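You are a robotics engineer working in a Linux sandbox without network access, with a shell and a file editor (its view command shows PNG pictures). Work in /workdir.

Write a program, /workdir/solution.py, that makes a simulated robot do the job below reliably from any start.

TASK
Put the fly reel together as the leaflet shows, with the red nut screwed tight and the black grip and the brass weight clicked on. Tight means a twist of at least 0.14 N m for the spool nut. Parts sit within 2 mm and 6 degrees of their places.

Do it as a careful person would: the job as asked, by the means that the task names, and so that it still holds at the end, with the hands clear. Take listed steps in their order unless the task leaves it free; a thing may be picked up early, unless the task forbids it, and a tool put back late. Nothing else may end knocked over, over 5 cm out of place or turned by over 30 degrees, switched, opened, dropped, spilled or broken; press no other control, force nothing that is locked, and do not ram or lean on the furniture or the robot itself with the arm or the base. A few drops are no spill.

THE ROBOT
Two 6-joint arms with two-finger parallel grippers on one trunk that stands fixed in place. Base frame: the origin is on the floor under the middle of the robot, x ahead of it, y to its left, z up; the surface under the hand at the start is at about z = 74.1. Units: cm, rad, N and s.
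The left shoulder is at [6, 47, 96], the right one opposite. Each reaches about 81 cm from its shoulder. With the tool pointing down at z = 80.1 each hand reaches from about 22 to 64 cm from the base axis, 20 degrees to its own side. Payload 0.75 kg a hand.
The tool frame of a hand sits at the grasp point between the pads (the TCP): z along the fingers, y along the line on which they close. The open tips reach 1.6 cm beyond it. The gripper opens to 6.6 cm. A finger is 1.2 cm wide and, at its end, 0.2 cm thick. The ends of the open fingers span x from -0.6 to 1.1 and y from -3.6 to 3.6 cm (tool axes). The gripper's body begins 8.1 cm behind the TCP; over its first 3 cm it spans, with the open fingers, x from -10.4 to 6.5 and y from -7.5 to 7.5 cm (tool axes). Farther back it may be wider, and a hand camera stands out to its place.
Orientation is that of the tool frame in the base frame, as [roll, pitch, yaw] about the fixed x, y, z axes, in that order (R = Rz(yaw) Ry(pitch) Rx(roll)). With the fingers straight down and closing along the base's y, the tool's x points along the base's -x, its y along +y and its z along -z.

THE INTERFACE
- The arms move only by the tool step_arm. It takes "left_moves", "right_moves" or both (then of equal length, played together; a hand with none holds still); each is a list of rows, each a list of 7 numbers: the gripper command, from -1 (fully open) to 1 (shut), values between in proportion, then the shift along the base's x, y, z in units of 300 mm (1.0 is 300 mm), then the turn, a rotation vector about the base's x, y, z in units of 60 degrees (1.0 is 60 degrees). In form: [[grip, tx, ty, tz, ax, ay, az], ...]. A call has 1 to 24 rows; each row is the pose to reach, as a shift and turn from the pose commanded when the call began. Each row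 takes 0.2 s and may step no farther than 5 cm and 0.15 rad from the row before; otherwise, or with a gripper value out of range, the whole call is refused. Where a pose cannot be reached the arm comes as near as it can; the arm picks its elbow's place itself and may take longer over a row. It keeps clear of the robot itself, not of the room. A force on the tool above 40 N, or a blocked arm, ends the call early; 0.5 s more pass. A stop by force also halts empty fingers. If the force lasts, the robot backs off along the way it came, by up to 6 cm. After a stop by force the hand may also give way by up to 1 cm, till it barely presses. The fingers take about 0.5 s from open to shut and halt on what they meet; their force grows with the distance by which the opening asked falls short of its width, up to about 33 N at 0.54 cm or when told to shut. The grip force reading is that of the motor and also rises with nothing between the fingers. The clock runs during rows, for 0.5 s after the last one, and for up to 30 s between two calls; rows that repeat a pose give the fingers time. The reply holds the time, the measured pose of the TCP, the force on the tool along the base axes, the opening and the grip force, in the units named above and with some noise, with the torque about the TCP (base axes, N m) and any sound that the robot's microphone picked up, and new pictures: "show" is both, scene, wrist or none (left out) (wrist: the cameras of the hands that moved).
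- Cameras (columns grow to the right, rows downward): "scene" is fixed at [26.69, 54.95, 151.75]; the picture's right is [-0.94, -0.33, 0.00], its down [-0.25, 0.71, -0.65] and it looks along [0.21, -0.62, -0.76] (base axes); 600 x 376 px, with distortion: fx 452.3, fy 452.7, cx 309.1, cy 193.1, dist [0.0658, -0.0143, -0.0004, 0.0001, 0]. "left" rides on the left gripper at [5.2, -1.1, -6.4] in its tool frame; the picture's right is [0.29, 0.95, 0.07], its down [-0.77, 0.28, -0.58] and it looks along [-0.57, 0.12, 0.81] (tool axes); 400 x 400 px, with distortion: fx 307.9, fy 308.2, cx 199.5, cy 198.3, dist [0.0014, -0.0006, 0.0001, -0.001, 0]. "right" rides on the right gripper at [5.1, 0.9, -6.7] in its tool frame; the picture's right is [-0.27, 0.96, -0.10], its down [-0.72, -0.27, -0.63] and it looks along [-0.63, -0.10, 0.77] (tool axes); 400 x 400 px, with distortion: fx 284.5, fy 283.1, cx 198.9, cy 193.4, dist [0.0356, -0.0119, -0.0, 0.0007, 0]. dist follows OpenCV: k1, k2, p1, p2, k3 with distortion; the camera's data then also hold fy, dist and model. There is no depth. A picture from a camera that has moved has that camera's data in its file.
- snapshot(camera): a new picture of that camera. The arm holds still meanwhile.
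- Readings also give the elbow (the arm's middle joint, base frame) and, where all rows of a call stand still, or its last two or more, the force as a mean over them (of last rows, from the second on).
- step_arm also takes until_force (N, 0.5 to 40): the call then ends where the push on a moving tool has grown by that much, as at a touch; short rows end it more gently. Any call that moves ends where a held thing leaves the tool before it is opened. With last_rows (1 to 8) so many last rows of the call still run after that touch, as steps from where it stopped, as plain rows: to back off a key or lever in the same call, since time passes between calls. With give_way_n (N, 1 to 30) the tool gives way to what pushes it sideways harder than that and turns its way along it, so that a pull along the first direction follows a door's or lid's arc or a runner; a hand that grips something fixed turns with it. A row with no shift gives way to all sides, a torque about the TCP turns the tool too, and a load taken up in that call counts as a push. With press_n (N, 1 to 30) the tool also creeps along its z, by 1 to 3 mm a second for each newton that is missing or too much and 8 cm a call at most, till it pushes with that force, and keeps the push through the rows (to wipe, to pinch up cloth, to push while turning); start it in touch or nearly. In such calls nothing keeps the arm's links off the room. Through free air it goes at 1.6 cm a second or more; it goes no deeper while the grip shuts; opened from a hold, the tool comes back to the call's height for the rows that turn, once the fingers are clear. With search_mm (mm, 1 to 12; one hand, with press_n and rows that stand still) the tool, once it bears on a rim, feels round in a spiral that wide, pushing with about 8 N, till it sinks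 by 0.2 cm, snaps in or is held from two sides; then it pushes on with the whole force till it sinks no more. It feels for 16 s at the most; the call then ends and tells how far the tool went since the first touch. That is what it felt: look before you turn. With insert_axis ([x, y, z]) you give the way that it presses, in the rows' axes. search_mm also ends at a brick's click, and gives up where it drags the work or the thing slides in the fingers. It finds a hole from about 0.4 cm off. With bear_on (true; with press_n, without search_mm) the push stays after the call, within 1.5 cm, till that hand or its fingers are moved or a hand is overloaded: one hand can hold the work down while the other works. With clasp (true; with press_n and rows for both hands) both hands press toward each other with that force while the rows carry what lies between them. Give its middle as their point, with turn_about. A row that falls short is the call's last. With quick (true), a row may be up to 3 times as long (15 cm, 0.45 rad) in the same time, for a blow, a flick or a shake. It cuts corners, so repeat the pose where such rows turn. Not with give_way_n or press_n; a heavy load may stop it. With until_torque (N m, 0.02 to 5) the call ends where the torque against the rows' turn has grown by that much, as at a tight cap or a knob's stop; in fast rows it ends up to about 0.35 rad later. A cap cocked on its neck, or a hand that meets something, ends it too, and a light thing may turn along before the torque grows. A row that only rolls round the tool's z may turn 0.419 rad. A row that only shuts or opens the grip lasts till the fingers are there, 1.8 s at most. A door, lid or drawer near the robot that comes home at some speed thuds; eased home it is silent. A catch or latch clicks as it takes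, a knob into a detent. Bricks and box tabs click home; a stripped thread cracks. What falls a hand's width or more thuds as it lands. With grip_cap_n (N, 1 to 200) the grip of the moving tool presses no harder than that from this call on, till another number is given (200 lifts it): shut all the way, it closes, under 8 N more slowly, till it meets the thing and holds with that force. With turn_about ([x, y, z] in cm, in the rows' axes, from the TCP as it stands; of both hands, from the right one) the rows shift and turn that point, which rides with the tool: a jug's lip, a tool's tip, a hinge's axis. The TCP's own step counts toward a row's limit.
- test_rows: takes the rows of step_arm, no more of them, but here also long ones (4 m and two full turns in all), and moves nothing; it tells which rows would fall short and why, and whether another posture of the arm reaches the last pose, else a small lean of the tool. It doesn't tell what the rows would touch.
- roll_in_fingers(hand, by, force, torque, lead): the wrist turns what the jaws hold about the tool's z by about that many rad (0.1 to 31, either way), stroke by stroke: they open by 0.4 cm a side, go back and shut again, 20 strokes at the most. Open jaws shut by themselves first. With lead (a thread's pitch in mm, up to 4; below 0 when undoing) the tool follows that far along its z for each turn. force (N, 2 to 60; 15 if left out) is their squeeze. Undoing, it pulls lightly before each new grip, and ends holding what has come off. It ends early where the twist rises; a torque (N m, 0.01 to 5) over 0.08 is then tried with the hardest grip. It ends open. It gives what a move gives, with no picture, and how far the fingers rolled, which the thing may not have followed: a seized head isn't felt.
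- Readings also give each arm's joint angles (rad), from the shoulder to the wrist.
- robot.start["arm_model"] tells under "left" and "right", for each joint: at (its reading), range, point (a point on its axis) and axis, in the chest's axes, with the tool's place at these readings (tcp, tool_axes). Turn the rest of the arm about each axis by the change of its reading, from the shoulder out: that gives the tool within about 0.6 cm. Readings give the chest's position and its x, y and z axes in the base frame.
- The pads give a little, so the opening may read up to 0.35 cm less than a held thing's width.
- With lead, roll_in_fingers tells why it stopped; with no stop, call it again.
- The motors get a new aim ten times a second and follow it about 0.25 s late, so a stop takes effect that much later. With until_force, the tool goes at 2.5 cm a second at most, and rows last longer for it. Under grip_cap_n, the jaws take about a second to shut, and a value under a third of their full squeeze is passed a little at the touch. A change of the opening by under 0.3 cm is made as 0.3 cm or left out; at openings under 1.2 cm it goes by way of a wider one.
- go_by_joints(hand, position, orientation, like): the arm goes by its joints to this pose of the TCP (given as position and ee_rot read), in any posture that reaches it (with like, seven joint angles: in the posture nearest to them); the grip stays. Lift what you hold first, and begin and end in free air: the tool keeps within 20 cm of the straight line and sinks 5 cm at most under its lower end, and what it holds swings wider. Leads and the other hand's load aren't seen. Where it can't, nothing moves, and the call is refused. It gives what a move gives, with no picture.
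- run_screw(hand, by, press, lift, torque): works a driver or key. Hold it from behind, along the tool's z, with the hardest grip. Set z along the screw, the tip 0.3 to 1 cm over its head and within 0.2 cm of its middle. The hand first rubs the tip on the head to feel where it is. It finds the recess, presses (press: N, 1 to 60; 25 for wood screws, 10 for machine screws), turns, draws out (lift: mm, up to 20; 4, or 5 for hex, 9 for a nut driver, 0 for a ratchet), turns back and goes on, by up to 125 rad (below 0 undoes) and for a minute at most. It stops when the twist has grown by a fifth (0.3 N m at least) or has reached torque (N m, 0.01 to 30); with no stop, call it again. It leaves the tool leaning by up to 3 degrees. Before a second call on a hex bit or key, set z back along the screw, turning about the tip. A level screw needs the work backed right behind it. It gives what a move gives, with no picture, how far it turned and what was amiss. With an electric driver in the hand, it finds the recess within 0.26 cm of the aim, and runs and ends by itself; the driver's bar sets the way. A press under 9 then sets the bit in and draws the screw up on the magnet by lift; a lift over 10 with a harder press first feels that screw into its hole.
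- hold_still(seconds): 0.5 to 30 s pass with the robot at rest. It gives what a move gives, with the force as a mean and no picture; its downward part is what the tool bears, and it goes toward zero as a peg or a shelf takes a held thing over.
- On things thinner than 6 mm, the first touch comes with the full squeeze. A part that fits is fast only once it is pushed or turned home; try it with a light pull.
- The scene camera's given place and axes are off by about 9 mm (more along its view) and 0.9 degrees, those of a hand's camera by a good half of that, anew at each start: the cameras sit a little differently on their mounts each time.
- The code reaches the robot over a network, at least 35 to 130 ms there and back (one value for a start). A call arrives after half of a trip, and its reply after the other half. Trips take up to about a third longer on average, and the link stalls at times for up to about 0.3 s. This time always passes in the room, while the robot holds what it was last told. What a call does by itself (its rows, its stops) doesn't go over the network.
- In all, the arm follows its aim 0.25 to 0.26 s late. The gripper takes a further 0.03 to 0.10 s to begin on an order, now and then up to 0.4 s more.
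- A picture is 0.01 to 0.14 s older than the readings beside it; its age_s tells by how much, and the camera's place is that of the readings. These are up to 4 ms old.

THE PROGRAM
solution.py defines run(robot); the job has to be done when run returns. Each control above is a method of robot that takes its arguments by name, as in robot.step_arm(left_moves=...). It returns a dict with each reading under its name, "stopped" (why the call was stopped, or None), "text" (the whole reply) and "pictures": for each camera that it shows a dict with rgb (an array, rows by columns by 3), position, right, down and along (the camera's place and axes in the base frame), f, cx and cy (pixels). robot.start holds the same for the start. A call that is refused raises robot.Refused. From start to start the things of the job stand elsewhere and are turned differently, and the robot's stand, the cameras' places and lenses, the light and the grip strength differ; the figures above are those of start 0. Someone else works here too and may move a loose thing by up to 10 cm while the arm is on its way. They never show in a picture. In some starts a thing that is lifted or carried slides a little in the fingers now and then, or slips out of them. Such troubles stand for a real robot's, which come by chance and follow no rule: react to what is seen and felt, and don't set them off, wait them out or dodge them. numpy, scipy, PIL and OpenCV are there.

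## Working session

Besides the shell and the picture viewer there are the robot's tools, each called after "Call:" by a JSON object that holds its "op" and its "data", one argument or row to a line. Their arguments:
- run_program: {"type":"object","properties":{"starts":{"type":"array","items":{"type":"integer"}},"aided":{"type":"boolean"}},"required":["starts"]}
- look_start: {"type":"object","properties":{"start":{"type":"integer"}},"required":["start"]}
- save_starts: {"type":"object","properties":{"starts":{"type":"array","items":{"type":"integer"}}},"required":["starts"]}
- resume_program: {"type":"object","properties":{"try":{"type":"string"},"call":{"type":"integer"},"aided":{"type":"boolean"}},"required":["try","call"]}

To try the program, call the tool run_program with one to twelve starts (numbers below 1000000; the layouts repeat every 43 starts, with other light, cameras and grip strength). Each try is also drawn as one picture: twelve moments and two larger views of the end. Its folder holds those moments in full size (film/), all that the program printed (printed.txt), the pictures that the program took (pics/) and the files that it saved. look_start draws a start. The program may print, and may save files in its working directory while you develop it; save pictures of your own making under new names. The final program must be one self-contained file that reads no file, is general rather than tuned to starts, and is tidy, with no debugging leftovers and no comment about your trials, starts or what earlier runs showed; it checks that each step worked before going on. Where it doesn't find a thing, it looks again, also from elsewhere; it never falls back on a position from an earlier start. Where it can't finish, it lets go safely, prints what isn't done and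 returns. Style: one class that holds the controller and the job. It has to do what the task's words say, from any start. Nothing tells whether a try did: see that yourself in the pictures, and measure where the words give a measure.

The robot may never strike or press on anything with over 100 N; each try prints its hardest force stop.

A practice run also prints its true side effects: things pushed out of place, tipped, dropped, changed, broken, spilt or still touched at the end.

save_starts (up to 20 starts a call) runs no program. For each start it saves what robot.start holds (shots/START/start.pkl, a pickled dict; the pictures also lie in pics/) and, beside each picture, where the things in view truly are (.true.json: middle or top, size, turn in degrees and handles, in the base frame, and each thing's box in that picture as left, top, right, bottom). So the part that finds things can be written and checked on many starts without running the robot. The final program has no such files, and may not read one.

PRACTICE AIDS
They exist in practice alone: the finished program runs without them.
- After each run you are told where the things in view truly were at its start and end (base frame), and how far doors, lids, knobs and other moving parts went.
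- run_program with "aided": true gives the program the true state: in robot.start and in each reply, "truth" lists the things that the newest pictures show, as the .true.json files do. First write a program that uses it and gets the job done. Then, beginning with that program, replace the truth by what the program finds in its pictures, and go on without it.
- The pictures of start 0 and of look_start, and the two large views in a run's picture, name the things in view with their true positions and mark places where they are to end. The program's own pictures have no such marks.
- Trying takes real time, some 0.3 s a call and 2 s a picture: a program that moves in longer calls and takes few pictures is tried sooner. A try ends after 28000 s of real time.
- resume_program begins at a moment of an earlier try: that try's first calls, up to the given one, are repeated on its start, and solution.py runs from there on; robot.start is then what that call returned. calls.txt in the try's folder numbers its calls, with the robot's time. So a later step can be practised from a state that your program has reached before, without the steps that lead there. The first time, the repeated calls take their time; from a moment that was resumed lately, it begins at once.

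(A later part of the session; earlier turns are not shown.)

```bash
cd /workdir && cat src/30_motion.py src/40_seeing.py
```

```text
class ReelJob:
    """The controller of both arms, what it knows of the table, and the steps of the job.

    A step that goes wrong raises RuntimeError and is then tried afresh.
    """

    def __init__(self, robot):
        self.robot, self.reply = robot, robot.start
        self.arm, self.errors, self.mount, self.aim = {}, {}, {}, {}
        for hand in HANDS:
            picture = robot.start["pictures"][hand]
            camera = pose(np.transpose([picture[axis] for axis in ("right", "down", "along")]), picture["position"])
            self.arm[hand], self.errors[hand] = read_arm(robot.start, hand), 0 * ERROR_SIZES
            self.mount[hand] = inv(read_tool(robot.start, hand)) @ camera
        self.jaws = dict.fromkeys(HANDS, WIDE)
        self.level = 74.4                  # height of the mat, until it is measured
        self.shapes = dict(SHAPES)
        self.places = {"trunk": shift()}   # poses of the things that are not in a hand
        self.held = {}                     # hand: name of a part and its pose in the tool's axes
        self.built = []                    # the parts that are on their pegs
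        self.mistaken = []                 # name and spot, where a close look did not show that part
        self.sightings, self.misfit = [], 0.0
        self.setbacks, self.dice = 0, np.random.default_rng(0)

    # ------------------------------------------------------------ moving

    def read(self, hand):
        return joint_angles(self.arm[hand], read_tool(self.reply, hand))

    def joints(self, hand):
        read = self.read(hand)
        return read + misreading(self.arm[hand], read, self.errors[hand])

    def tool(self, hand):
        return tool_pose(self.arm[hand], self.joints(hand))

    def settle(self, hand):
        """Command the pose that the arm stands at, so that the rows' origin is known."""
        read = self.read(hand)
        aim = self.aim[hand] = tool_pose(self.arm[hand], read - trailing(self.arm[hand], read, 0))
        try:
            self.reply = self.robot.go_by_joints(
                hand=hand, position=aim[:3, 3].tolist(), like=list(self.reply[hand + "_joint angles"]),
                orientation=Rotation.from_matrix(aim[:3, :3]).as_euler("xyz").tolist())
        except self.robot.Refused:
            self.aim[hand] = read_tool(self.reply, hand)

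    def send(self, hand, aims, show="none"):
        """Play commanded poses as rows of step_arm."""
        poses = [self.aim[hand]]
        for aim in aims:
            poses += list(between(poses[-1], aim, steps_for(poses[-1], aim, 4.5, 0.145)))
        for first in range(1, len(poses), 24):
            origin, batch = poses[first - 1], poses[first:first + 24]
            rows = [[1 - 2 * self.jaws[hand] / WIDE, *(aim - origin)[:3, 3] / 30,
                     *spin_of(aim[:3, :3] @ origin[:3, :3].T) * 3 / np.pi] for aim in batch]
            self.reply = self.robot.step_arm(**{hand + "_moves": np.array(rows).tolist()},
                                             show=show if first + 24 >= len(poses) else "none")
            self.aim[hand] = batch[-1]
            if self.reply["stopped"] or "short by" in self.reply["text"]:
                why = self.reply["stopped"] or "it fell short"
                self.settle(hand)
                raise RuntimeError(f"the {hand} arm stopped ({why})")

    def follow(self, hand, path, push=0.0, rest=0, show="none"):
        """Go through true joint angles, allowing for friction, and bear down with a force if asked."""
        arm, errors, path = self.arm[hand], self.errors[hand], np.array(path)
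        if not np.isfinite(path).all():
            raise RuntimeError(f"the {hand} arm does not reach that far")
        read = path - misreading(arm, path - misreading(arm, path, errors), errors)
        way = np.clip(np.diff(np.vstack([self.read(hand), read]), axis=0) / 0.002, -1, 1)
        if push:
            way[:, 1:3] = 1, 0
        aims = list(tool_pose(arm, read - trailing(arm, read, way) + push * yielding(arm, read[-1])))
        self.send(hand, aims + aims[-1:] * (rest + (show != "none")), show)

    def line(self, hand, goal, stride=0.7, **how):
        start = self.tool(hand)
        self.follow(hand, joint_angles(self.arm[hand], between(start, goal, steps_for(start, goal, stride))), **how)

    def set_jaws(self, hand, opening, show="none"):
        self.jaws[hand] = min(opening, WIDE)
        self.send(hand, [self.aim[hand]] * 2, show)
        return self.reply[hand + "_grip_width"]

    def gaps(self, points, but=()):
        """How far points are from the nearest thing; until the leaflet is found, all that lies far ahead counts."""
        gaps = [distance_to(self.shapes[name], carry(inv(place), points))
                for name, place in self.places.items() if name not in but]
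        if "leaflet" not in self.places:
            front, rise = max(self.places.get("frame", shift())[0, 3] + 7, 46), points[..., 2] - self.level
            gaps.append(np.maximum((front - points[..., 0]) * np.cos(SLOPE) + rise * np.sin(SLOPE), rise - 27))
        return np.min(gaps, axis=0)

    def room(self, hand, tools, opening=WIDE, but=()):
        """For each tool pose, the gaps around the balls that stand for the hand and for what it holds."""
        finger = np.array(FINGER_BALLS) + (0, opening / 2, 0, 0)
        balls = [*finger, *finger * (1, -1, 1, 1), *HAND_BALLS, (*point(self.mount[hand], z=-2), 2.2)]
        if hand in self.held:
            name, grasp = self.held[hand]
            radius = SHAPES[name]["radius"]
            rim = about(2, np.arange(8) * np.pi / 4) @ (0.75 * radius, 0, 0.2 * radius)
            balls += [(*spot, 0.4 * radius) for spot in carry(grasp, rim) if name not in but]
        balls = np.array(balls)
        return self.gaps(carry(tools, balls[:, :3]), but) - balls[:, 3]

    def travel(self, hand, goal, show="none"):
        """Swing to a pose by the joints, drawing the arm in as far as the things in between require."""
        other = HANDS[hand == "left"]
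        if goal is not PARKED[hand] and norm((self.tool(other) - PARKED[other])[:3, 3]) > 8:
            self.travel(other, PARKED[other])
        arm = self.arm[hand]
        ends = np.array([self.joints(hand), joint_angles(arm, goal)])
        if not np.isfinite(ends).all():
            raise RuntimeError(f"the {hand} arm does not reach that far")
        inward = (joint_angles(arm, PARKED[hand]) - ends) * (0, 1, 1, 1, 1, 0)
        ways = []
        for shares in itertools.product((0, 0.12, 0.3, 0.6, 1), repeat=2):
            stops = np.array([ends[0], *ends + inward * np.c_[list(shares)], ends[1]])
            tools = tool_pose(arm, stops)
            counts = [max(steps_for(tools[i], tools[i + 1], 3), int(np.abs(stops[i + 1] - stops[i]).max() / 0.12))
                      for i in range(3)]
            path = np.vstack([np.linspace(stops[i], stops[i + 1], counts[i] + 1)[1:]
                              for i in range(3) if i == 1 or shares[i // 2]])
            gap = self.room(hand, tool_pose(arm, path), self.reply[hand + "_grip_width"]).min()
            ways.append((len(path) - 60 * min(gap, 2), path))
        self.follow(hand, min(ways, key=lambda way: way[0])[1], show=show)

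    def lower(self, hand, goal, stride):
        """Go straight down to a pose in steps; gives how far above it something holds the tool up, or zero."""
        height = (self.tool(hand) - goal)[2, 3]
        for step in np.linspace(height, 0, int(abs(height) / stride) + 2)[1:]:
            self.line(hand, shift(z=step) @ goal, 0.6 * stride)
            height = (self.tool(hand) - goal)[2, 3]
            DEBUG('lower', step, (self.tool(hand) - shift(z=step) @ goal)[:3, 3], self.reply[hand + "_contact_force"])
            if height > step + 0.25:
                return height
        return 0.0

    def press(self, hand, goal, most):
        """Push down towards a pose, harder whenever the tool stalls; gives how far above it the tool ends."""
        force = 7.0
        for _ in range(40):
            height = (self.tool(hand) - goal)[2, 3]
            if force > most or height < -0.6:
                break
            self.line(hand, shift(z=height) @ goal, push=force, rest=1)
            DEBUG('press', force, (self.tool(hand) - goal)[:3, 3], self.reply[hand + "_contact_force"])
            force += 4 * (height - (self.tool(hand) - goal)[2, 3] < 0.2)
        return (self.tool(hand) - goal)[2, 3]

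    def reaches(self, spot):
        """How far a point is from each shoulder, seen from above."""
        return np.array([norm((spot - self.arm[hand]["shoulder"])[..., :2], axis=-1) for hand in HANDS])

    # ------------------------------------------------------------ seeing

    def shot(self, hand):
        """The hand's picture in the last reply, made ready for edge work."""
        picture = self.reply["pictures"][hand]
        image = cv2.GaussianBlur(picture["rgb"].astype(np.float32), (0, 0), 0.6)
        return dict(picture, hand=hand, read=self.read(hand), width=self.reply[hand + "_grip_width"], image=image,
                    field=edge_field(image, 1.2, 1.3), grain=np.median(norm(np.diff(image, axis=0), axis=2)) + 0.1,
                    dist=[float(term) for term in picture["dist"]], held=self.held.get(hand))

    def lens(self, hand, errors):
        """The camera in the tool's axes; what is left of its error turns about the fingertips."""
        return shift(z=TIPS) @ nudge(errors[14:]) @ shift(z=-TIPS) @ self.mount[hand]

    def view(self, shot):
        """A shot with the camera's pose as now known, the fingers masked, and the things that may hide others."""
        hand, arm, errors = shot["hand"], self.arm[shot["hand"]], self.errors[shot["hand"]]
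        tool = tool_pose(arm, shot["read"] + misreading(arm, shot["read"], errors))
        clear = np.pad(np.ones(np.subtract(shot["field"].shape, 6), np.uint8), 3)
        for side in -1, 1:
            corners = np.add(FINGER_CORNERS, (0, shot["width"] / 2, 0)) * (1, side, 1)
            pixels = project(shot, carry(inv(self.mount[hand]), corners)).astype(np.int32)
            cv2.fillConvexPoly(clear, cv2.convexHull(pixels), 0)
        around = [(SHAPES[name], place) for name, place in self.places.items() if "solid" in self.shapes[name]]
        if shot["held"]:
            around.append((SHAPES[shot["held"][0]], tool @ shot["held"][1]))
        return dict(shot, camera=tool @ self.lens(hand, errors), clear=clear > 0, field=shot["field"] * clear,
                    around=around)

    def fit_mount(self, hand, shots):
        """Find how the camera sits on the hand from the edges of the open fingers."""
        fingers, faceted = (dict(lines=[np.add(edge, (0, WIDE / 2, 0)) * (1, side, 1) for edge in edges for side in (-1, 1)])
                            for edges in (FINGER_EDGES, FINGER_EDGES + FINGER_FACETS))
        clear = np.pad(np.ones(np.subtract(shots[0]["field"].shape, 6), bool), 3)
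        views = [dict(shot, camera=self.mount[hand], clear=clear, around=()) for shot in shots]
        steady = dict(views[0], field=clear * np.mean([edge_field(shot["image"], 2, 2.2) for shot in shots], axis=0))
        axes = self.mount[hand][:3, :3]
        aside = grid(spread(1.1, 0.06), spread(1.1, 0.06), [0]) @ axes.T
        tool = best_of(slide(faceted, shift(*depth * axes[:, 2]), [steady], aside) for depth in spread(3, 0.1))[1]
        self.mount[hand] = inv(refine(fingers, tool, views, [1] * 3 + [0.002] * 3)) @ self.mount[hand]

    def calibrate(self):
        """Fit both arms' errors so that all sightings of the frame agree for as long as it stayed in one place."""
        hands, stays, read, seen, doubt = (np.array([shot[key] for shot in self.sightings])
                                           for key in ("hand", "stay", "read", "seen", "doubt"))
        mean = (stays[:, None] == stays) / doubt ** 2
        mean /= mean.sum(1, keepdims=True)
        first = np.unique(stays, return_index=True)[1]

        def places(scaled):
            out = np.zeros_like(seen)
            for hand, errors in zip(HANDS, scaled.reshape(2, -1) * ERROR_SIZES):
                own, arm = hands == hand, self.arm[hand]
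                tools = tool_pose(arm, read[own] + misreading(arm, read[own], errors))
                out[own] = tools @ self.lens(hand, errors) @ seen[own]
            return out

        def misses(scaled):
            found = places(scaled)
            phase = 12 * heading(found[:, :, 0])
            facts = np.c_[point(found), 6 * found[:, :2, 2], 0.6 * np.cos(phase), 0.6 * np.sin(phase)]
            off = np.r_[((facts - mean @ facts) / doubt[:, None]).ravel(), (mean[first] @ found[:, :2, 2] / slants).ravel()]
            return np.r_[off / (1 + (off / 3) ** 2) ** 0.3, scaled]

        start = np.ravel([self.errors[hand] / ERROR_SIZES for hand in HANDS])
        slants = np.c_[[0.002 if self.even(spot, 5.5) else 0.015 for spot in point(places(start)[first])]]
        fit = least_squares(misses, start, max_nfev=12)
        return fit.cost, dict(zip(HANDS, fit.x.reshape(2, -1) * ERROR_SIZES))

    def sight(self, shot):
        """Measure the frame in one shot and calibrate on it; where that fits badly, the frame was moved."""
        shape, view = SHAPES["frame"], self.view(shot)
        score, place = match(shape, greenest([view], self.level), [view], 2.4, 2.4, 0.1, turn=True)
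        share, seen = trace(view, shape, place)[3], inv(view["camera"]) @ place
        if score < 0.52 or share < 0.5:
            DEBUG('frame not seen', score, share)
            return
        stay = self.sightings[-1]["stay"] if self.sightings else 0
        doubt = (0.02 + norm(point(seen)) ** 2 / 40000) / share ** 2
        self.sightings.append(dict(shot, stay=stay, seen=seen, doubt=doubt, score=score))
        misfit, errors = self.calibrate()
        DEBUG('frame', shot["hand"], stay, score, share, misfit - self.misfit, point(place - self.places["frame"]))
        if misfit > self.misfit + 25 and norm(point(place - self.places["frame"])) > 0.8:
            self.sightings[-1]["stay"] += 1
            misfit, errors = self.calibrate()
        self.misfit, self.errors = misfit, errors
        self.places["frame"] = self.view(shot)["camera"] @ seen
        self.level = self.places["frame"][2, 3]

    def review(self):
        """Measure each sighting again, starting from the best one of its stay, and calibrate anew."""
        for shot in self.sightings:
            best = best_of((other["score"] - 3 * other["doubt"], other)
                           for other in self.sightings if other["stay"] == shot["stay"])[1]
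            view, guess = self.view(shot), self.view(best)["camera"] @ best["seen"]
            shot["seen"] = inv(view["camera"]) @ match(SHAPES["frame"], guess, [view], 0.3, 0.4, 0.1)[1]
        self.misfit, self.errors = self.calibrate()
        views = [self.view(shot) for shot in self.sightings[-4:] if shot["stay"] == self.sightings[-1]["stay"]]
        guess = views[-1]["camera"] @ views[-1]["seen"]
        self.places["frame"] = match(SHAPES["frame"], guess, views, 0.2, 0.1, turn=True)[1]
        self.level = self.places["frame"][2, 3]

    def vantages(self, hand, target, distance):
        """Reachable tool poses with room that show a point in the part of the picture that the fingers leave free."""
        yaw, lean = grid(spread(3, 0.25), spread(0.6, 0.15)).T
        tools = pose(hand_turn(yaw, lean), target) @ shift(*-point(self.mount[hand], 0, -0.22 * distance, distance))
        q, rays = joint_angles(self.arm[hand], tools), point(tools @ self.mount[hand]) - target
        good = (leeway(self.arm[hand], q) > 0.05) & (self.room(hand, tools).min(-1) > 2.5)
        good &= (tools[:, 2, 3] > self.level + 8.5) & (rays[:, 2] > 0.5 * distance)
        good &= target[0] + rays[:, 0] / rays[:, 2] * (TRUNK_TOP - target[2]) > TRUNK_FRONT + 1
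        return dict(tool=tools[good], q=q[good], yaw=yaw[good], lean=lean[good], ray=rays[good] / distance)

    def look_from(self, hand, vantages, costs):
        if not len(costs):
            raise RuntimeError(f"the {hand} hand has no place to look from")
        self.jaws[hand] = WIDE
        self.travel(hand, vantages["tool"][self.jittered(costs).argmin()], "wrist")
        return self.shot(hand)

    def look_at(self, target, count=2, distance=17):
        """Close shots of a point from different sides, by the hand that is better placed."""
        options = {hand: self.vantages(hand, target, distance) for hand in HANDS}
        hand = min(HANDS, key=lambda hand: norm(point(self.tool(hand)) - target) - 2 * min(len(options[hand]["q"]), 25))
        vantages, shots = options[hand], []
        costs = 2 * (1 - vantages["ray"][:, 2])
        for _ in range(count):
            shots.append(self.look_from(hand, vantages, costs + 0.3 * norm(vantages["q"] - self.joints(hand), axis=1)))
            ray = (point(self.tool(hand) @ self.mount[hand]) - target) / distance
            costs = costs + 4 * beyond(0.6, norm(vantages["ray"] - ray, axis=1))
        return shots

    def jittered(self, costs):
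        """Costs with some chance added after a setback, so that the next try goes another way."""
        return costs + 0.4 * self.setbacks * self.dice.random(np.shape(costs))

    def inside_mat(self, spots):
        """How far points lie within the mat's edge."""
        return ((13, 27) - np.abs(carry(inv(self.places["mat"]), spots)[..., :2])).min(-1)

    def even(self, spot, radius):
        """Whether a thing of some radius lies level at a spot, not across the mat's edge."""
        return "mat" in self.places and not -radius < self.inside_mat(spot)[0] < radius / 3

    def find_leaflet(self, views):
        """Place the leaflet on the leaning plane that holds most of the marks seen above the table."""
        marks = print_marks(views) - (0, 0, self.level)
        marks = marks[(marks[:, 2] > 2.5) & (marks[:, 2] < 28) & (np.abs(marks[:, 0] - 70) < 30)]
        planes = []
        for turn in about(2, spread(0.7, 0.02)) @ about(1, SLOPE):
            depth, side = (marks @ turn)[:, :2].T
            for far in np.arange(25, 90, 0.4):
                on = np.abs(depth - far) < 0.6
                planes.append((on.sum(), (turn, far, side[on])))
        count, (turn, far, side) = best_of(planes)
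        DEBUG('leaflet', count, len(marks))
        if count >= 25:
            low, high = np.percentile(side, (2, 98))
            slack = max(42 - (high - low), 2)
            self.shapes["leaflet"] = dict(boxes=[((0, low - slack, 0), (10, high + slack, 30))])
            self.places["leaflet"] = pose(turn, (*turn[:2, 0] * far / np.cos(SLOPE) ** 2, self.level))

    def find_board(self, name, field, views):
        """Place the mat or the washer rest where a map's edges best follow its rectangle."""
        shape = SHAPES[name]
        points, tangents = outline(shape, np.array([0, 0, 200.0]), CELL)
        score, spot, yaw = max((*peaks(echo(field, points @ about(2, -yaw), tangents @ about(2, -yaw), 0.3), 1)[0], yaw)
                               for yaw in np.arange(-1, 1, 0.04))
        DEBUG(name, score)
        self.places[name] = refine(shape, pose(about(2, yaw), (*spot, self.level)), views,
                                   (0.5, 0.5, 0.01, 0.001, 0.001, 0.05), reaches=(8, 5, 3))

    def examine(self, name, foot, views, reach, depth):
        """Try a part in each attitude near a point, in the best views of it; gives agreement and pose."""
        shape, fits = SHAPES[name], []
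        views = sorted(views, key=lambda view: norm(point(view["camera"]) - foot) ** 2 / (view["camera"][2, 3] - foot[2]))
        views = list(itertools.islice((view for view in views if trace(view, shape, shift(*foot))[3] > 0.6), 4))
        for rarity, guess in attitudes(shape, foot) if views else ():
            score, place = match(shape, guess, views, reach, depth, turn=True)
            fits.append((score - rarity - off_colour(name, place, views) - 0.12 / len(views) ** 2, place))
        return best_of(fits)

    def detect(self, name, views, maps):
        """Look for a part all over the table, in top views at several heights; gives its pose, or None."""
        top, spots = {"spool": 2.3, "grip": 1.0}.get(name, SHAPES[name]["height"]), []
        for z in (z for z in maps if -0.7 < z - top < 1.9):
            for score, spot in peaks(likeness(name, *maps[z]), 100):
                column = np.c_[[spot] * 2, self.level + np.array([0.1, 1.7])]
                score -= 0.5 * beyond(2, self.gaps(column, but=("mat", "rest", "trunk")).min())
                score -= 0.5 * beyond(18, spot[0]) + 0.1 * beyond(abs(spot[1]), 44)
                score -= 0.25 * sum(other == name and norm(wrong[:2] - spot) < 2 for other, wrong in self.mistaken)
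                spots.append((score, np.r_[spot, self.level + max(z - top, 0)]))
        spots.sort(key=lambda entry: -entry[0])
        fits = [(score, *self.examine(name, spot, views, 0.5, 0.4)) for score, spot in spots[:8]
                if score > spots[0][0] - 0.2]
        DEBUG(name, [np.r_[f[:2], middle(SHAPES[name], f[2]), f[2][2, 2]].round(2).tolist() for f in sorted(fits, key=lambda f: -f[0] - f[1])[:3] if f[2] is not None])
        DEBUG(keep=(spots, fits))
        return best_of((rough + fine, place) for rough, fine, place in fits)[1]

    def scan(self):
        """Shots of the whole table from above."""
        shots = []
        for hand, side in zip(HANDS, (1, -1)):
            for x, y in (24, 34), (39, 34), (54, 34), (54, 19), (54, 4), (39, 4), (24, 4), (24, 19), (39, 19):
                vantages = self.vantages(hand, np.array([x, side * y, self.level]), 30)
                costs = np.abs(vantages["yaw"]) + 3 * np.abs(vantages["lean"] - (x - 69) / 100)
                shots.append(self.look_from(hand, vantages, costs))
        return shots

    def take_stock(self, shots):
        """Find the furniture and all loose parts in the shots of a scan."""
        loose = [name for name in ("spool", "gear", "washer", "nut", "bearing", "weight", "grip") if name not in self.built]
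        self.places = {name: place for name, place in self.places.items() if name not in loose}
        views = [self.view(shot) for shot in shots]
        maps = {z: top_view(views, self.level + z) for z in (0.3, 1.1, 2.1)}
        self.find_leaflet(views)
        for name in "mat", "rest":
            self.find_board(name, maps[0.3][1], views)
        for name in loose:
            place = self.detect(name, [self.view(shot) for shot in shots], maps)
            if place is not None:
                self.places[name] = place
                DEBUG(check=(name, place))

    def seat(self, name, above=0.0):
        """A part's pose on its peg."""
        base, x, _, home = PEGS[name]
        return self.places[base] @ shift(x, 0, home + above)

    def note(self, name, place):
        """Keep a thing's new pose; what is already put together moves as one."""
        reel = ["frame", *self.built]
        moved = shift(*point(place - self.places.get(name, place)))
        self.places.update({other: moved @ self.places[other] for other in reel if name in reel}, **{name: place})
        self.places.update({other: self.seat(other) for other in self.built if PEGS[other][0] == "spool"})

    def track(self, name, shots, reach=0.8, turn=False):
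        """Measure a thing anew near its known pose; gives how far its middle lies from there."""
        shape, known, views = SHAPES[name], self.places[name], [self.view(shot) for shot in shots]
        score, place = match(shape, known, views, reach, 0.3, 0.005, turn)
        DEBUG('track', name, score, [round(trace(v, shape, place)[3], 2) for v in views], middle(shape, place - known), check=(name, place))
        if score < SEEN:
            raise RuntimeError(f"the {name} is not where it was")
        self.note(name, pins_told_apart(place, views) if turn and name == "spool" else place)
        return middle(shape, place - known)

    def locate(self, name):
        """Look closely at a loose part; where it is not, search the table again."""
        shape = SHAPES[name]
        if name not in self.places:
            self.take_stock(self.scan())
        if name not in self.places:
            raise RuntimeError(f"the {name} is nowhere to be seen")
        foot = underside(shape, self.places[name])
        shots = self.look_at(middle(shape, self.places[name]), 2 + lying(self.places[name]), 16 + shape["radius"])
        views = [self.view(shot) for shot in shots]
        score, place = self.examine(name, foot, views, 1.2, 0.5)
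        DEBUG('locate', name, score, check=(name, place))
        if score < SEEN:
            self.mistaken.append((name, foot))
            del self.places[name]
            raise RuntimeError(f"the {name} is not where it seemed to be")
        self.places[name] = pins_told_apart(place, views) if name == "spool" else place

    def find_reel(self):
        """Look at the reel as far as it is built; where it is not, search the table for it."""
        name = "spool" if "spool" in self.built else "frame"
        try:
            self.track(name, self.look_at(point(self.places[name]), 2, 22), 2.5, turn=True)
        except RuntimeError:
            views, height = [self.view(shot) for shot in self.scan()], self.places[name][2, 3]
            spot = point(greenest(views, height))
            if name == "spool":
                spot[:2] = peaks(likeness(name, *top_view(views, height + 2.3)), 1)[0][1]
            self.note(name, pose(self.places[name][:3, :3], spot))
            self.track(name, self.look_at(spot, 2, 22), 2.5, turn=True)

    def gauge(self, name):
        """Look at a part's peg; gives how far above its seat the part is there, or None if it is not on it."""
        shape, (base, _, tip, home) = SHAPES[name], PEGS[name]
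        shots = self.look_at(point(self.seat(name, shape["height"])), 2, 16 + shape["radius"])
        self.places[name], loose = self.seat(name), self.places.get(name)
        try:
            self.track(base, shots, turn=base == "spool")
        finally:
            del self.places[name]
        views = [self.view(shot) for shot in shots]
        starts = self.seat(name) @ pose(about(2, np.arange(0, 0.5, 0.131) if name == "spool" else [0]))
        place = best_of(slide(shape, start @ shift(z=z), views, grid(spread(0.1, 0.1), spread(0.1, 0.1), [0]))
                        for start in starts for z in np.arange(0, tip - home, 0.2))[1]
        score, place = match(shape, place, views, 0.1, 0.2, 0.05, turn=name == "spool")
        off = point(inv(self.seat(name)) @ place)
        DEBUG('gauge', name, score, off, np.degrees(place[:2, 2]), off_colour(name, place, views), check=(name, place))
        if score - off_colour(name, place, views) < SEEN or norm(off[:2]) > 0.35:
            if loose is not None:
                self.places[name] = loose
            return None
        self.places[name] = place
        return off[2]
```

```bash
cd /workdir && cat src/50_handling.py src/60_job.py; cat dev/log.py dev/g.py dev/sub.py
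```

```text
    # ------------------------------------------------------------ planning

    def awkwardness(self, hand, tools, opening, name):
        """What it costs to take or leave a part at tool poses: little leeway, little room, much lean."""
        arm, costs = self.arm[hand], np.full(tools.shape[:-2], np.inf)
        free = np.min([leeway(arm, joint_angles(arm, at))
                       for at in (tools, tools @ shift(z=-6), shift(z=8) @ tools)], axis=0)
        slant = np.arccos(np.clip(-tools[..., 2, 2], -1, 1))
        good = (free > 0.06) & (slant < 0.8)
        gaps = self.room(hand, tools[good], opening, but=("mat", name))
        body = self.room(hand, tools[good], opening, but=set(self.places) - {"trunk", "leaflet"} | {name}).min(-1)
        costs[good] = (4 * beyond(0.35, free[good]) + 1.5 * slant[good] + (beyond(1, gaps) ** 2).sum(-1)
                       + 30 * beyond(0, gaps.min(-1)) + beyond(1.5, body) ** 2)
        return costs

    def plan(self, name, foot, tilt=0.0, leans=spread(0.77, 0.11), facing=None):
        """The cheapest way to bring a loose part onto a point with its axis at a tilt: cost, hand and two tool poses."""
        shape, place, plans = SHAPES[name], self.places[name], []
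        axis, circle = place[:3, 2], np.arange(-12, 12) * np.pi / 12
        yaw, lean = grid(heading(axis) + np.array([0, np.pi]) if lying(place) else circle, leans).T
        now = np.arctan2(axis[0] * np.cos(yaw) + axis[1] * np.sin(yaw), axis[2])
        hold = point(place, z=shape["hold"] if axis[2] > -0.7 else shape["height"] - shape["hold"])
        takes = pose(hand_turn(yaw, lean + tilt - now), hold) @ inv(PINCH)
        spins = np.zeros((1, 24)) + circle + (0 if facing is None else facing - heading(place[:, 0]))
        leaves = pose(hand_turn(yaw[:, None] + spins, lean[:, None]), foot + (0, 0, half_height(shape, np.cos(tilt))))
        leaves = leaves @ pose(np.eye(3), -middle(shape, inv(takes) @ place))[:, None]
        costs = 0.05 * np.abs(wrap(spins)) + 0 * yaw[:, None] + (facing is not None) * np.abs(circle) ** 0.5
        if name == "spool":
            costs += 2 * (takes[:, None, :3, 1] @ place[:3, 0]) ** 4
        for hand in HANDS:
            total = costs + self.jittered(self.awkwardness(hand, takes, shape["width"] + 2, name))[:, None]
            rows = np.isfinite(total[:, 0])
            total[rows] += self.awkwardness(hand, leaves[rows], shape["width"] + 1.2, name)
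            take, leave = np.unravel_index(total.argmin(), total.shape)
            plans.append((total[take, leave], hand, takes[take], leaves[take, leave]))
        return min(plans, key=lambda plan: plan[0])

    def free_spots(self, name, start):
        """Points on the mat for a thing that is now at the start, with their costs; the start itself comes last."""
        spots = np.vstack([carry(self.places["mat"], grid(spread(11, 1), spread(25, 1), [0])), start])
        radius, reaches = SHAPES[name]["radius"], self.reaches(spots)
        main = reaches.min(0) if name == "frame" else reaches[self.reaches(point(self.places["frame"])).argmin()]
        other = reaches.max(0) if name == "frame" else reaches[reaches[:, -1].argmin()]
        gaps = self.gaps(spots + (0, 0, 0.15), but=("mat", name)) - radius
        costs = (beyond(main, 53) + 0.2 * beyond(other, 55) + beyond(other, 66) + beyond(29, spots[:, 0])
                 + beyond(4, gaps) ** 2 + 30 * beyond(2.2, gaps) + beyond(3 + radius / 2, self.inside_mat(spots)) ** 2
                 + 0.05 * norm(spots - start, axis=1))
        return spots, costs

    def plan_move(self, name):
        """A way to set a loose thing down where it is easier to reach, and nearer to upright."""
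        spots, costs = self.free_spots(name, point(self.places[name]))
        costs[-1], plans = np.inf, []
        facing = heading(self.places[name][:, 0]) if name == "frame" else None
        tilts = [0] if self.places[name][2, 2] > 0.7 else [0, np.pi / 2, -np.pi / 2, np.pi]
        for _ in range(4):
            best = costs.argmin()
            for tilt in tilts:
                cost, *way = self.plan(name, spots[best], tilt, facing=facing)
                plans.append((cost + costs[best] + 4 * abs(tilt), *way))
            costs[norm(spots - spots[best], axis=1) < 4] = np.inf
        return min(plans, key=lambda plan: plan[0])

    # ------------------------------------------------------------ handling

    def grasp(self, hand, name):
        """Shut the jaws on a part, which centres it between them."""
        shape, width = SHAPES[name], self.set_jaws(hand, 0)
        DEBUG('grasp', name, width, self.reply[hand + "_gripper_force"])
        if abs(width - shape["width"]) > 0.35:
            raise RuntimeError(f"the fingers missed the {name}")
        grasp = inv(self.tool(hand)) @ self.places.pop(name)
        hold = point(grasp, z=shape["hold"])
        self.held[hand] = name, shift(y=-hold[1]) @ aligned(grasp, grasp[:3, 2], grasp[:3, 2] * (1, 0, 1), hold)

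    def pick(self, hand, name, tool):
        """Close in on a loose part along the fingers, measuring it on the way, and lift it."""
        self.jaws[hand] = SHAPES[name]["width"] + 2
        self.travel(hand, tool @ shift(z=-6), "wrist")
        shots = []
        for back in 2.5, 0:
            shots.append(self.shot(hand))
            tool = shift(*self.track(name, shots)) @ tool
            self.line(hand, tool @ shift(z=-back), show="wrist")
        tool = shift(*self.track(name, [shots[-1], self.shot(hand)], 0.3)) @ tool
        for _ in range(2):
            if norm(point(tool - self.tool(hand))) > 0.13:
                self.line(hand, tool)
        DEBUG('pick', point(self.tool(hand) - tool))
        self.grasp(hand, name)
        self.line(hand, shift(z=4) @ self.tool(hand), 1.0)

    def inspect(self, hand):
        """Measure in the last picture how the held part sits in the fingers, where it may have slid."""
        (name, grasp), tool, views = self.held[hand], self.tool(hand), [self.view(self.shot(hand))]
        shape, axes = SHAPES[name], tool[:3, :3]
        if abs(self.reply[hand + "_grip_width"] - shape["width"]) > 0.6:
            raise RuntimeError(f"the {name} has slipped")
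        offsets, hold = grid(spread(0.7, 0.05), [0], spread(0.5, 0.1)) @ axes.T, point(tool @ grasp, z=shape["hold"])
        swung = turned(tool @ grasp, spin(np.outer(spread(0.2, 0.1), axes[:, 1])), hold)
        starts = [tool @ grasp, best_of(slide(shape, start, views, offsets) for start in swung)[1]]
        stayed, slid = (slide(shape, refine(shape, start, views, (0.2, 0.03, 0.1, 0.01, 0.05, 0.05), axes), views)
                        for start in starts)
        score, place = slid if slid[0] > stayed[0] + 0.08 else stayed
        DEBUG('inspect', name, stayed[0], slid[0], point(inv(tool) @ place - grasp), np.degrees((inv(tool) @ place - grasp)[:3, 2]), check=(name, place))
        if score > SEEN:
            self.held[hand] = name, inv(tool) @ place

    def holding_at(self, hand, goal):
        """The nearest tool pose that has the held part's foot and axis on those of a pose."""
        tool, grasp = self.tool(hand), self.held[hand][1]
        part = tool @ grasp
        return shift(*point(goal - part)) @ aligned(tool, part[:3, 2], goal[:3, 2], point(part))

    def withdraw(self, hand):
        """Draw the fingers back the way they point."""
        self.line(hand, self.tool(hand) @ shift(z=-6), 1.0)

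    def release(self, hand):
        """Ease off and open the jaws just enough to leave the held part where it is."""
        name, grasp = self.held.pop(hand)
        self.line(hand, self.tool(hand))
        self.places[name] = self.tool(hand) @ grasp
        self.set_jaws(hand, SHAPES[name]["width"] + 1.3)

    def set_down(self, hand, tool):
        """Carry the held part to a tool pose on the table and leave it there."""
        self.travel(hand, shift(z=4) @ tool, "wrist")
        name, planned = self.held[hand]
        self.inspect(hand)
        if (tool @ planned)[2, 2] > 0.7:
            tool = self.holding_at(hand, shift(*point(tool @ planned)))
        self.line(hand, shift(z=0.8) @ tool)
        self.lower(hand, shift(z=-1.2) @ tool, 0.22)
        self.release(hand)
        self.withdraw(hand)

    def move(self, name):
        cost, hand, take, leave = self.plan_move(name)
        DEBUG('move', name, cost, hand, point(take), take[:3, 2], point(leave), leave[:3, 2])
        if cost > 60:
            raise RuntimeError(f"no hand can get at the {name}")
        self.pick(hand, name, take)
        self.set_down(hand, leave)

    def fetch(self, name):
        """Bring a loose part to just above its peg, by way of the mat if need be; gives the hand that holds it."""
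        base, _, tip, home = PEGS[name]
        leans = spread(0.66, 0.11) if name in ("washer", "gear", "spool") else [0]
        facing = heading(self.places["frame"][:, 0]) if name == "spool" else None
        for _ in range(5):
            self.locate(name)
            cost, hand, take, leave = self.plan(name, point(self.seat(name)), 0, leans, facing)
            DEBUG('plan', name, cost, hand, point(take), take[:3, 2], point(leave), leave[:3, 2])
            if cost < 15:
                break
            self.move(name)
        else:
            raise RuntimeError(f"no hand can bring the {name} to its place")
        above = shift(z=tip - home + 3) @ leave
        if name == "spool":  # once in the hand, it hides the frame from the camera
            self.travel(hand, above, "wrist")
            self.track(base, [self.shot(hand)])
        self.pick(hand, name, take)
        self.travel(hand, above, "wrist")
        return hand

    def line_up(self, hand):
        """From the last picture and a nearer one, centre the held part just above the tip of its peg."""
        name = self.held[hand][0]
        base, _, tip, home = PEGS[name]
        for gap, show in (0.9, "wrist"), (0.35, "none"):
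            self.inspect(hand)
            if name != "spool":
                self.track(base, [self.shot(hand)])
            self.line(hand, self.holding_at(hand, self.seat(name, tip - home + gap)), show=show)

    def thread(self, hand, until):
        """Slide the held part down its peg to a height above its seat, circling a little where it catches."""
        name = self.held[hand][0]
        _, _, tip, home = PEGS[name]
        for _ in range(3):
            self.line_up(hand)
            goal = self.holding_at(hand, self.seat(name, until))
            for radius in 0.12, 0.2, 0.28, 0:
                height = self.lower(hand, goal, 0.3)
                if not height:
                    return
                steps = np.arange(1, 21)
                sizes = radius * np.minimum(np.minimum(steps / 5, (20 - steps) / 4), 1)
                offsets = np.c_[sizes * np.cos(steps), sizes * np.sin(steps), np.linspace(height - 0.2, height - 0.4, 20)]
                self.follow(hand, joint_angles(self.arm[hand], pose(np.eye(3), offsets) @ goal))
            self.line(hand, shift(z=tip - home - until + 2) @ goal, show="wrist")
        raise RuntimeError(f"the {name} does not go onto its peg")

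    def push_home(self, name, height):
        """Press on top of a part that is on its peg, with the fingertips astride the spindle or shut."""
        opening = 1.1 if name == "bearing" else 0
        top = point(self.seat(name, SHAPES[name]["height"]))
        tools = pose(hand_turn(spread(3, 0.25), 0), top) @ shift(-0.25, 0, -TIPS)
        costs = np.array([self.awkwardness(hand, tools, opening + 1, name)
                          + 0.3 * norm(np.nan_to_num(joint_angles(self.arm[hand], tools)) - self.joints(hand), axis=1)
                          for hand in HANDS])
        side, best = np.unravel_index(self.jittered(costs).argmin(), costs.shape)
        hand, tool = HANDS[side], tools[best]
        self.jaws[hand] = 2.5 * opening
        self.travel(hand, shift(z=height + 5) @ tool)
        self.line(hand, shift(z=height + 1) @ tool, show="wrist")
        self.track(PEGS[name][0], [self.shot(hand)])
        tool = shift(*point(self.seat(name, SHAPES[name]["height"])) - top) @ tool
        self.line(hand, shift(z=height + 0.5) @ tool)
        self.set_jaws(hand, opening)
        self.lower(hand, shift(z=-0.3) @ tool, 0.25)
        height = self.press(hand, tool, 31)
        self.line(hand, shift(z=0.4) @ self.tool(hand))
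        self.set_jaws(hand, 2.5 * opening)
        self.withdraw(hand)
        return height

    def twist(self, hand, angle, push=0.0, show="none"):
        """Turn the hand clockwise about the spindle; gives the torque against that."""
        angles = np.linspace(0, -angle, int(abs(angle) / 0.14) + 2)[1:]
        tool, axis = self.tool(hand), point(self.seat("nut"))
        if hand in self.held:
            tool = self.holding_at(hand, shift(*axis[:2], point(tool @ self.held[hand][1])[2]))
        self.follow(hand, joint_angles(self.arm[hand], turned(tool, about(2, angles), axis)), push, 2 * bool(push), show)
        DEBUG('twist', angle, self.joints(hand)[5], point(self.tool(hand)), self.reply[hand + "_contact_force"], self.reply[hand + "_moment"])
        return self.reply[hand + "_moment"][2]

    def stroke(self, hand):
        """Turn the held nut as far as the wrist goes; tells whether it came tight on the way."""
        while self.joints(hand)[5] < 2.2:
            if self.twist(hand, 0.55, 7) > 0.14 and max(self.twist(hand, 0.03, 13) for _ in range(4)) > 0.2:
                return True
        return False

    def caught(self, hand):
        """Whether a light pull on the held nut takes the reel along."""
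        self.line(hand, self.tool(hand), show="wrist")
        self.track("spool", [self.shot(hand)])
        start, places = self.tool(hand), dict(self.places)
        self.line(hand, shift(z=0.6) @ start, show="wrist")
        rise = self.track("spool", [self.shot(hand)])[2]
        self.places = places
        if rise > 0.25:
            self.line(hand, start, 0.2)
        return rise > 0.25

    def start_nut(self, hand):
        """Set the held nut on the spindle's end and turn it until the thread has taken it."""
        for _ in range(4):
            self.twist(hand, -2.6 - self.joints(hand)[5], show="wrist")
            self.line_up(hand)
            self.lower(hand, self.holding_at(hand, self.seat("nut")), 0.2)
            self.stroke(hand)
            if self.caught(hand):
                return
            self.line(hand, shift(z=1.5) @ self.tool(hand))
        raise RuntimeError("the thread does not take the nut")

    def tighten(self, hand):
        """Run the nut down its thread, stroke by stroke, until it is tight; the open fingers are around it."""
        for _ in range(14):
            self.jaws[hand] = 4.4
            self.twist(hand, -2.6 - self.joints(hand)[5], show="wrist")
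            self.track("spool", [self.shot(hand)], turn=True)
            height = np.clip(point(inv(self.seat("nut")) @ self.places["nut"])[2], 0, 0.6)
            self.places["nut"] = shift(*point(self.seat("nut", height)))
            yaw = heading(-self.tool(hand)[:, 0])
            self.line(hand, pose(hand_turn(yaw, 0), point(self.places["nut"], z=SHAPES["nut"]["hold"])) @ inv(PINCH))
            self.grasp(hand, "nut")
            tight = self.stroke(hand)
            self.release(hand)
            if tight:
                return
        raise RuntimeError("the nut does not come tight")

    # ------------------------------------------------------------ the job

    def survey(self):
        """Calibrate cameras and arms, and find everything on the table."""
        shots = self.scan()
        for hand in HANDS:
            self.fit_mount(hand, [shot for shot in shots if shot["hand"] == hand])
        guess = self.places["frame"] = greenest([self.view(shot) for shot in shots], self.level)
        self.sightings, self.misfit = [], 0.0
        for shot in shots:
            if trace(self.view(shot), SHAPES["frame"], guess)[3] > 0.6:
                self.sight(shot)
        for hand in HANDS[::-1]:
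            visited = []
            for _ in range(8):
                vantages = self.vantages(hand, point(self.places["frame"]), 22)
                apart = [norm((vantages["q"] - q) * (1, 1, 0.7, 1, 1, 0.4), axis=1) for q in [self.joints(hand), *visited]]
                self.sight(self.look_from(hand, vantages, 0.25 * apart[0] - np.min(apart, axis=0) * bool(visited)))
                visited.append(self.joints(hand))
        if len(self.sightings) < 8:
            raise RuntimeError("the frame was not seen well enough")
        self.review()
        self.take_stock(self.scan() if self.sightings[-1]["stay"] else shots)
        self.review()
        DEBUG('survey', self.misfit, len(self.sightings), check=("frame", self.places["frame"]))

    def place_frame(self):
        """Move the frame to where both hands reach it well, unless it is there already."""
        costs = self.free_spots("frame", point(self.places["frame"]))[1]
        DEBUG('station', costs[-1], costs.min())
        if costs[-1] > costs.min() + 1.5 + self.setbacks:
            self.move("frame")
            self.find_reel()

    def put_on(self, name):
        """Take a loose part and leave it on its peg."""
        hand, (_, _, tip, home) = self.fetch(name), PEGS[name]
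        if name == "nut":
            self.start_nut(hand)
        else:
            self.thread(hand, {"bearing": tip - home - 0.7, "grip": 0.4, "weight": 0.15}.get(name, 0.15))
        if name in PUSH_FITS:
            self.press(hand, self.holding_at(hand, self.seat(name)), 19)
        self.release(hand)
        self.withdraw(hand)

    def fit(self, name):
        """Bring a part home on its peg, and see that it is."""
        height = self.gauge(name) if self.setbacks else None
        if height is None:
            self.put_on(name)
            height = self.gauge(name)
        if height is not None and name == "nut":
            hand = HANDS[self.reaches(point(self.seat(name))).argmin()]
            yaw = heading(point(self.seat(name)) - self.arm[hand]["shoulder"]) + 2.6
            tool = pose(hand_turn(yaw, 0), point(self.seat(name, height + 1))) @ inv(PINCH)
            self.jaws[hand] = 4.4
            self.travel(hand, shift(z=4) @ tool)
            self.line(hand, tool)
            self.tighten(hand)
            self.withdraw(hand)
            height = self.gauge(name)
        if height is not None and name in PUSH_FITS:
            self.push_home(name, height)
            height = self.gauge(name)
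        if height is None or height > 0.25:
            raise RuntimeError(f"the {name} is not home")
        self.built.append(name)

    def let_go(self):
        """Leave whatever a hand holds safely on the table, and draw the hands back from it."""
        for hand in HANDS:
            self.settle(hand)
            if hand in self.held and self.reply[hand + "_grip_width"] < 0.4:
                del self.held[hand]
            if hand in self.held:
                name, grasp = self.held[hand]
                self.line(hand, shift(z=beyond(self.level + 8, point(self.tool(hand) @ grasp)[2])) @ self.tool(hand))
                tool = self.tool(hand)
                foot = underside(SHAPES[name], tool @ grasp)
                spots, costs = self.free_spots(name, np.r_[foot[:2], self.level])
                tools = pose(np.eye(3), spots - foot) @ tool
                self.set_down(hand, tools[(costs + self.awkwardness(hand, tools, WIDE, name)).argmin()])
            elif self.tool(hand)[2, 3] < self.level + 9:
                self.set_jaws(hand, self.reply[hand + "_grip_width"] + 1.2)
                self.withdraw(hand)

    def attempt(self, step, *names):
        """Do a step, and after a setback tidy up and try again; tells whether it worked in the end."""
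        for self.setbacks in range(6):
            try:
                if self.setbacks:
                    self.let_go()
                    if step != self.survey:
                        self.find_reel()
                step(*names)
                return True
            except (RuntimeError, self.robot.Refused) as trouble:
                print(f"Setback: {trouble}.")
        return False

    def run(self):
        for hand in HANDS:
            self.settle(hand)
        if self.attempt(self.survey) and self.attempt(self.place_frame):
            for name in PEGS:
                DEBUG('=====', name, state=self)
                if not self.attempt(self.fit, name):
                    break
        for step in self.let_go, *(lambda hand=hand: self.travel(hand, PARKED[hand]) for hand in HANDS):
            try:
                step()
            except (RuntimeError, self.robot.Refused) as trouble:
                print(f"While clearing the hands: {trouble}.")
        missing = [name for name in PEGS if name not in self.built]
        print("Not done: " + ", ".join(missing) if missing else "The reel is put together.")


def run(robot):
    ReelJob(robot).run()


# ---- DEV ONLY
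import pickle, time, traceback
np.set_printoptions(precision=2, suppress=True, linewidth=200)
import builtins
def print(*a):
    with open('debug.txt','a') as f: builtins.print(*a,file=f)
    if str(a[0]).startswith(('Not done','The reel','cpu')): builtins.print(*a)
class Tap:
    def __init__(s, robot):
        s.r = robot; s.Refused = robot.Refused; s.start = robot.start; s.f = open('log.pkl', 'wb'); s.g = open('checks.pkl', 'wb'); s.n = 0; s.T = {}
        s.keep('start', {}, robot.start)
    def keep(s, name, k, o):
        if isinstance(o, dict):
            for t in o.get('truth') or []: s.T[t['name']] = dict(t, n=s.n)
            o = {a: b for a, b in o.items() if a not in ('left', 'right', 'scene')}
        st = [f.name for f in traceback.extract_stack()[:-2] if f.filename.endswith('solution.py')]
        pickle.dump((name, k, o, st), s.f); s.f.flush()
    def __getattr__(s, name):
        def call(**k):
            s.n += 1
            try: o = getattr(s.r, name)(**k)
            except s.Refused as e:
                print('REFUSED', s.n, name, e); s.keep(name, k, str(e)); raise
            s.keep(name, k, o)
            x = [l for l in o['text'].split('\n') if not l.startswith(('left_', 'right_', 'chest', 'time_s', 'left joints', 'right joints', 'stops so far'))]
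            if x and name != 'test_rows': print('   #', s.n, x)
            return o
        return call
NM={'frame':'reel frame','washer':'cork washer','gear':'click gear','bearing':'ball bearing','spool':'line spool','nut':'spool nut','grip':'crank grip','weight':'counterweight'}
TAP=[None]
def DEBUG(*a, keep=None, check=None, state=None):
    tap=TAP[0]
    if keep is not None: return
    a=list(a)
    if state is not None:
        d={k:v for k,v in state.__dict__.items() if k not in('robot','reply','sightings')}
        pickle.dump(d,open('state_%d.pkl'%tap.n,'wb')); a+=['t',state.reply.get('time_s'),'cpu',time.process_time()]
    if check is not None and check[1] is not None:
        n,P=check;t=tap.T.get(NM[n]);c=point(P,0,.75*(n=='frame'),SHAPES[n]['height']/2)
        pickle.dump(('check',dict(n=tap.n,what=a[:1],name=n,place=P),None,[]),tap.g);tap.g.flush()
        if t: a+=['| TRUE'+'?'*(tap.n-t['n']>3),n,c-t['centre'],'tilt %.0f/%d'%(np.degrees(np.arccos(np.clip(P[2,2],-1,1))),t['tilt'])]+['dyaw %.0f'%np.degrees(wrap(heading(P[:,0])-np.radians(t['yaw'])))]*(n in('frame','spool'))
        else: a+=['| at',n,c,'tilt %.0f'%np.degrees(np.arccos(np.clip(P[2,2],-1,1)))]
    print(tap.n,*[('%.2f'%x if isinstance(x,(float,np.floating)) else np.array(x) if isinstance(x,list) and x and not isinstance(x[0],list) else x) for x in a])
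_run = run
def run(robot):
    t = time.process_time(); tap = TAP[0] = Tap(robot); _run(tap); print('cpu %.0f calls %d' % (time.process_time() - t, tap.n))
import glob,pickle,sys,time
exec(compile(''.join(open(f).read() for f in sorted(glob.glob('/workdir/src/*.py'))),'/workdir/solution.py','exec'))
np.set_printoptions(precision=2,suppress=True,linewidth=200)
from mont import *
def log(name):
    f=open(sorted(glob.glob(f'/workdir/runs/{name}/log.pkl'))[-1],'rb');L=[]
    while 1:
        try:L.append(pickle.load(f))
        except Exception:return L
NM={'reel frame':'frame','cork washer':'washer','click gear':'gear','ball bearing':'bearing','line spool':'spool','spool nut':'nut','crank grip':'grip','counterweight':'weight','washer rest':'rest','rubber work mat':'mat','fly reel leaflet':'leaflet'}
def truth(L):
    T={}
    for c in L:
        if isinstance(c[2],dict):
            for t in c[2].get('truth') or []:T[NM.get(t['name'],t['name'])]=t
    return T
def pics(L): return [(i,c[2]) for i,c in enumerate(L) if i and isinstance(c[2],dict) and c[2].get('pictures')]
QUIET=[0]
KEPT=[0]
def DEBUG(*a,keep=None,check=None,state=None):
    if keep is not None:KEPT[0]=keep
    elif not QUIET[0]:print('  ',*[('%.2f'%x if isinstance(x,(float,np.floating)) else x) for x in a])
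class Fake:
    def __init__(s,L):s.start=L[0][2]
def job(name):
    L=log(name);j=ReelJob(Fake(L));S=[]
    for i,o in pics(L):
        j.reply=o;s=j.shot(list(o['pictures'])[0]);s['i']=i;s['truth']={NM.get(t['name']):t for t in o.get('truth') or []};S.append(s)
    return j,S,L
def draw(V,sh,T,k=3,r=100):
    ims=[]
    for s in V:
        uv=trace(s,sh,T,2)[1]
        if not len(uv):continue
        u=np.round((uv.min(0)+uv.max(0))/2)-.5;im=cv2.resize(np.clip(cv2.getRectSubPix(s['rgb'],(r,r),tuple(u))*1.2,0,255).astype(np.uint8),None,fx=k,fy=k,interpolation=cv2.INTER_CUBIC)
        for p in (uv-u+r/2)*k-.5:cv2.circle(im,tuple(np.round(p).astype(int)),int(k>2),(0,255,255),-1)
        ims.append(lab(im[::-1,::-1],s.get('i','')))
    return ims
STARTS=['018_start22','018_start38']+['019_start%d'%s for s in(0,5,7,10,14,17,18,23,28,30,32,36)]
def pick(all=None):
    a=sys.argv[1:];all=all or STARTS
    if a in(['A'],['B']):QUIET[0]=1;return all[a==['B']::2]
    QUIET[0]=not a
    return a or all
def checks(name):
    f=open(f'/workdir/runs/{name}/checks.pkl','rb');L=[]
    while 1:
        try:L.append(pickle.load(f)[1])
        except Exception:return L
def restored(name,n=0):
    L=log(name);j=ReelJob(Fake(L));fs=sorted(glob.glob(f'/workdir/runs/{name}/state_*.pkl'),key=lambda f:int(f.split('_')[-1][:-4]))
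    f=([f for f in fs if int(f.split('_')[-1][:-4])<=n] or fs[:1])[-1];j.__dict__.update(pickle.load(open(f,'rb')));return j,L
def shots_before(j,L,n,k):
    S=[]
    for i,o in [p for p in pics(L) if p[0]<=n][-k:]:
        j.reply=o;S.append(dict(j.shot(list(o['pictures'])[0]),i=i,truth={NM.get(t['name']):t for t in o.get('truth') or []}))
    return S
import glob
def sub(a,b,n=1):
    hit=[f for f in sorted(glob.glob('/workdir/src/*.py')) if a in open(f).read()]
    assert hit and (n==0 or sum(open(f).read().count(a) for f in hit)==n),(hit,a)
    for f in hit:
        s=open(f).read();open(f,'w').write(s.replace(a,b))
```

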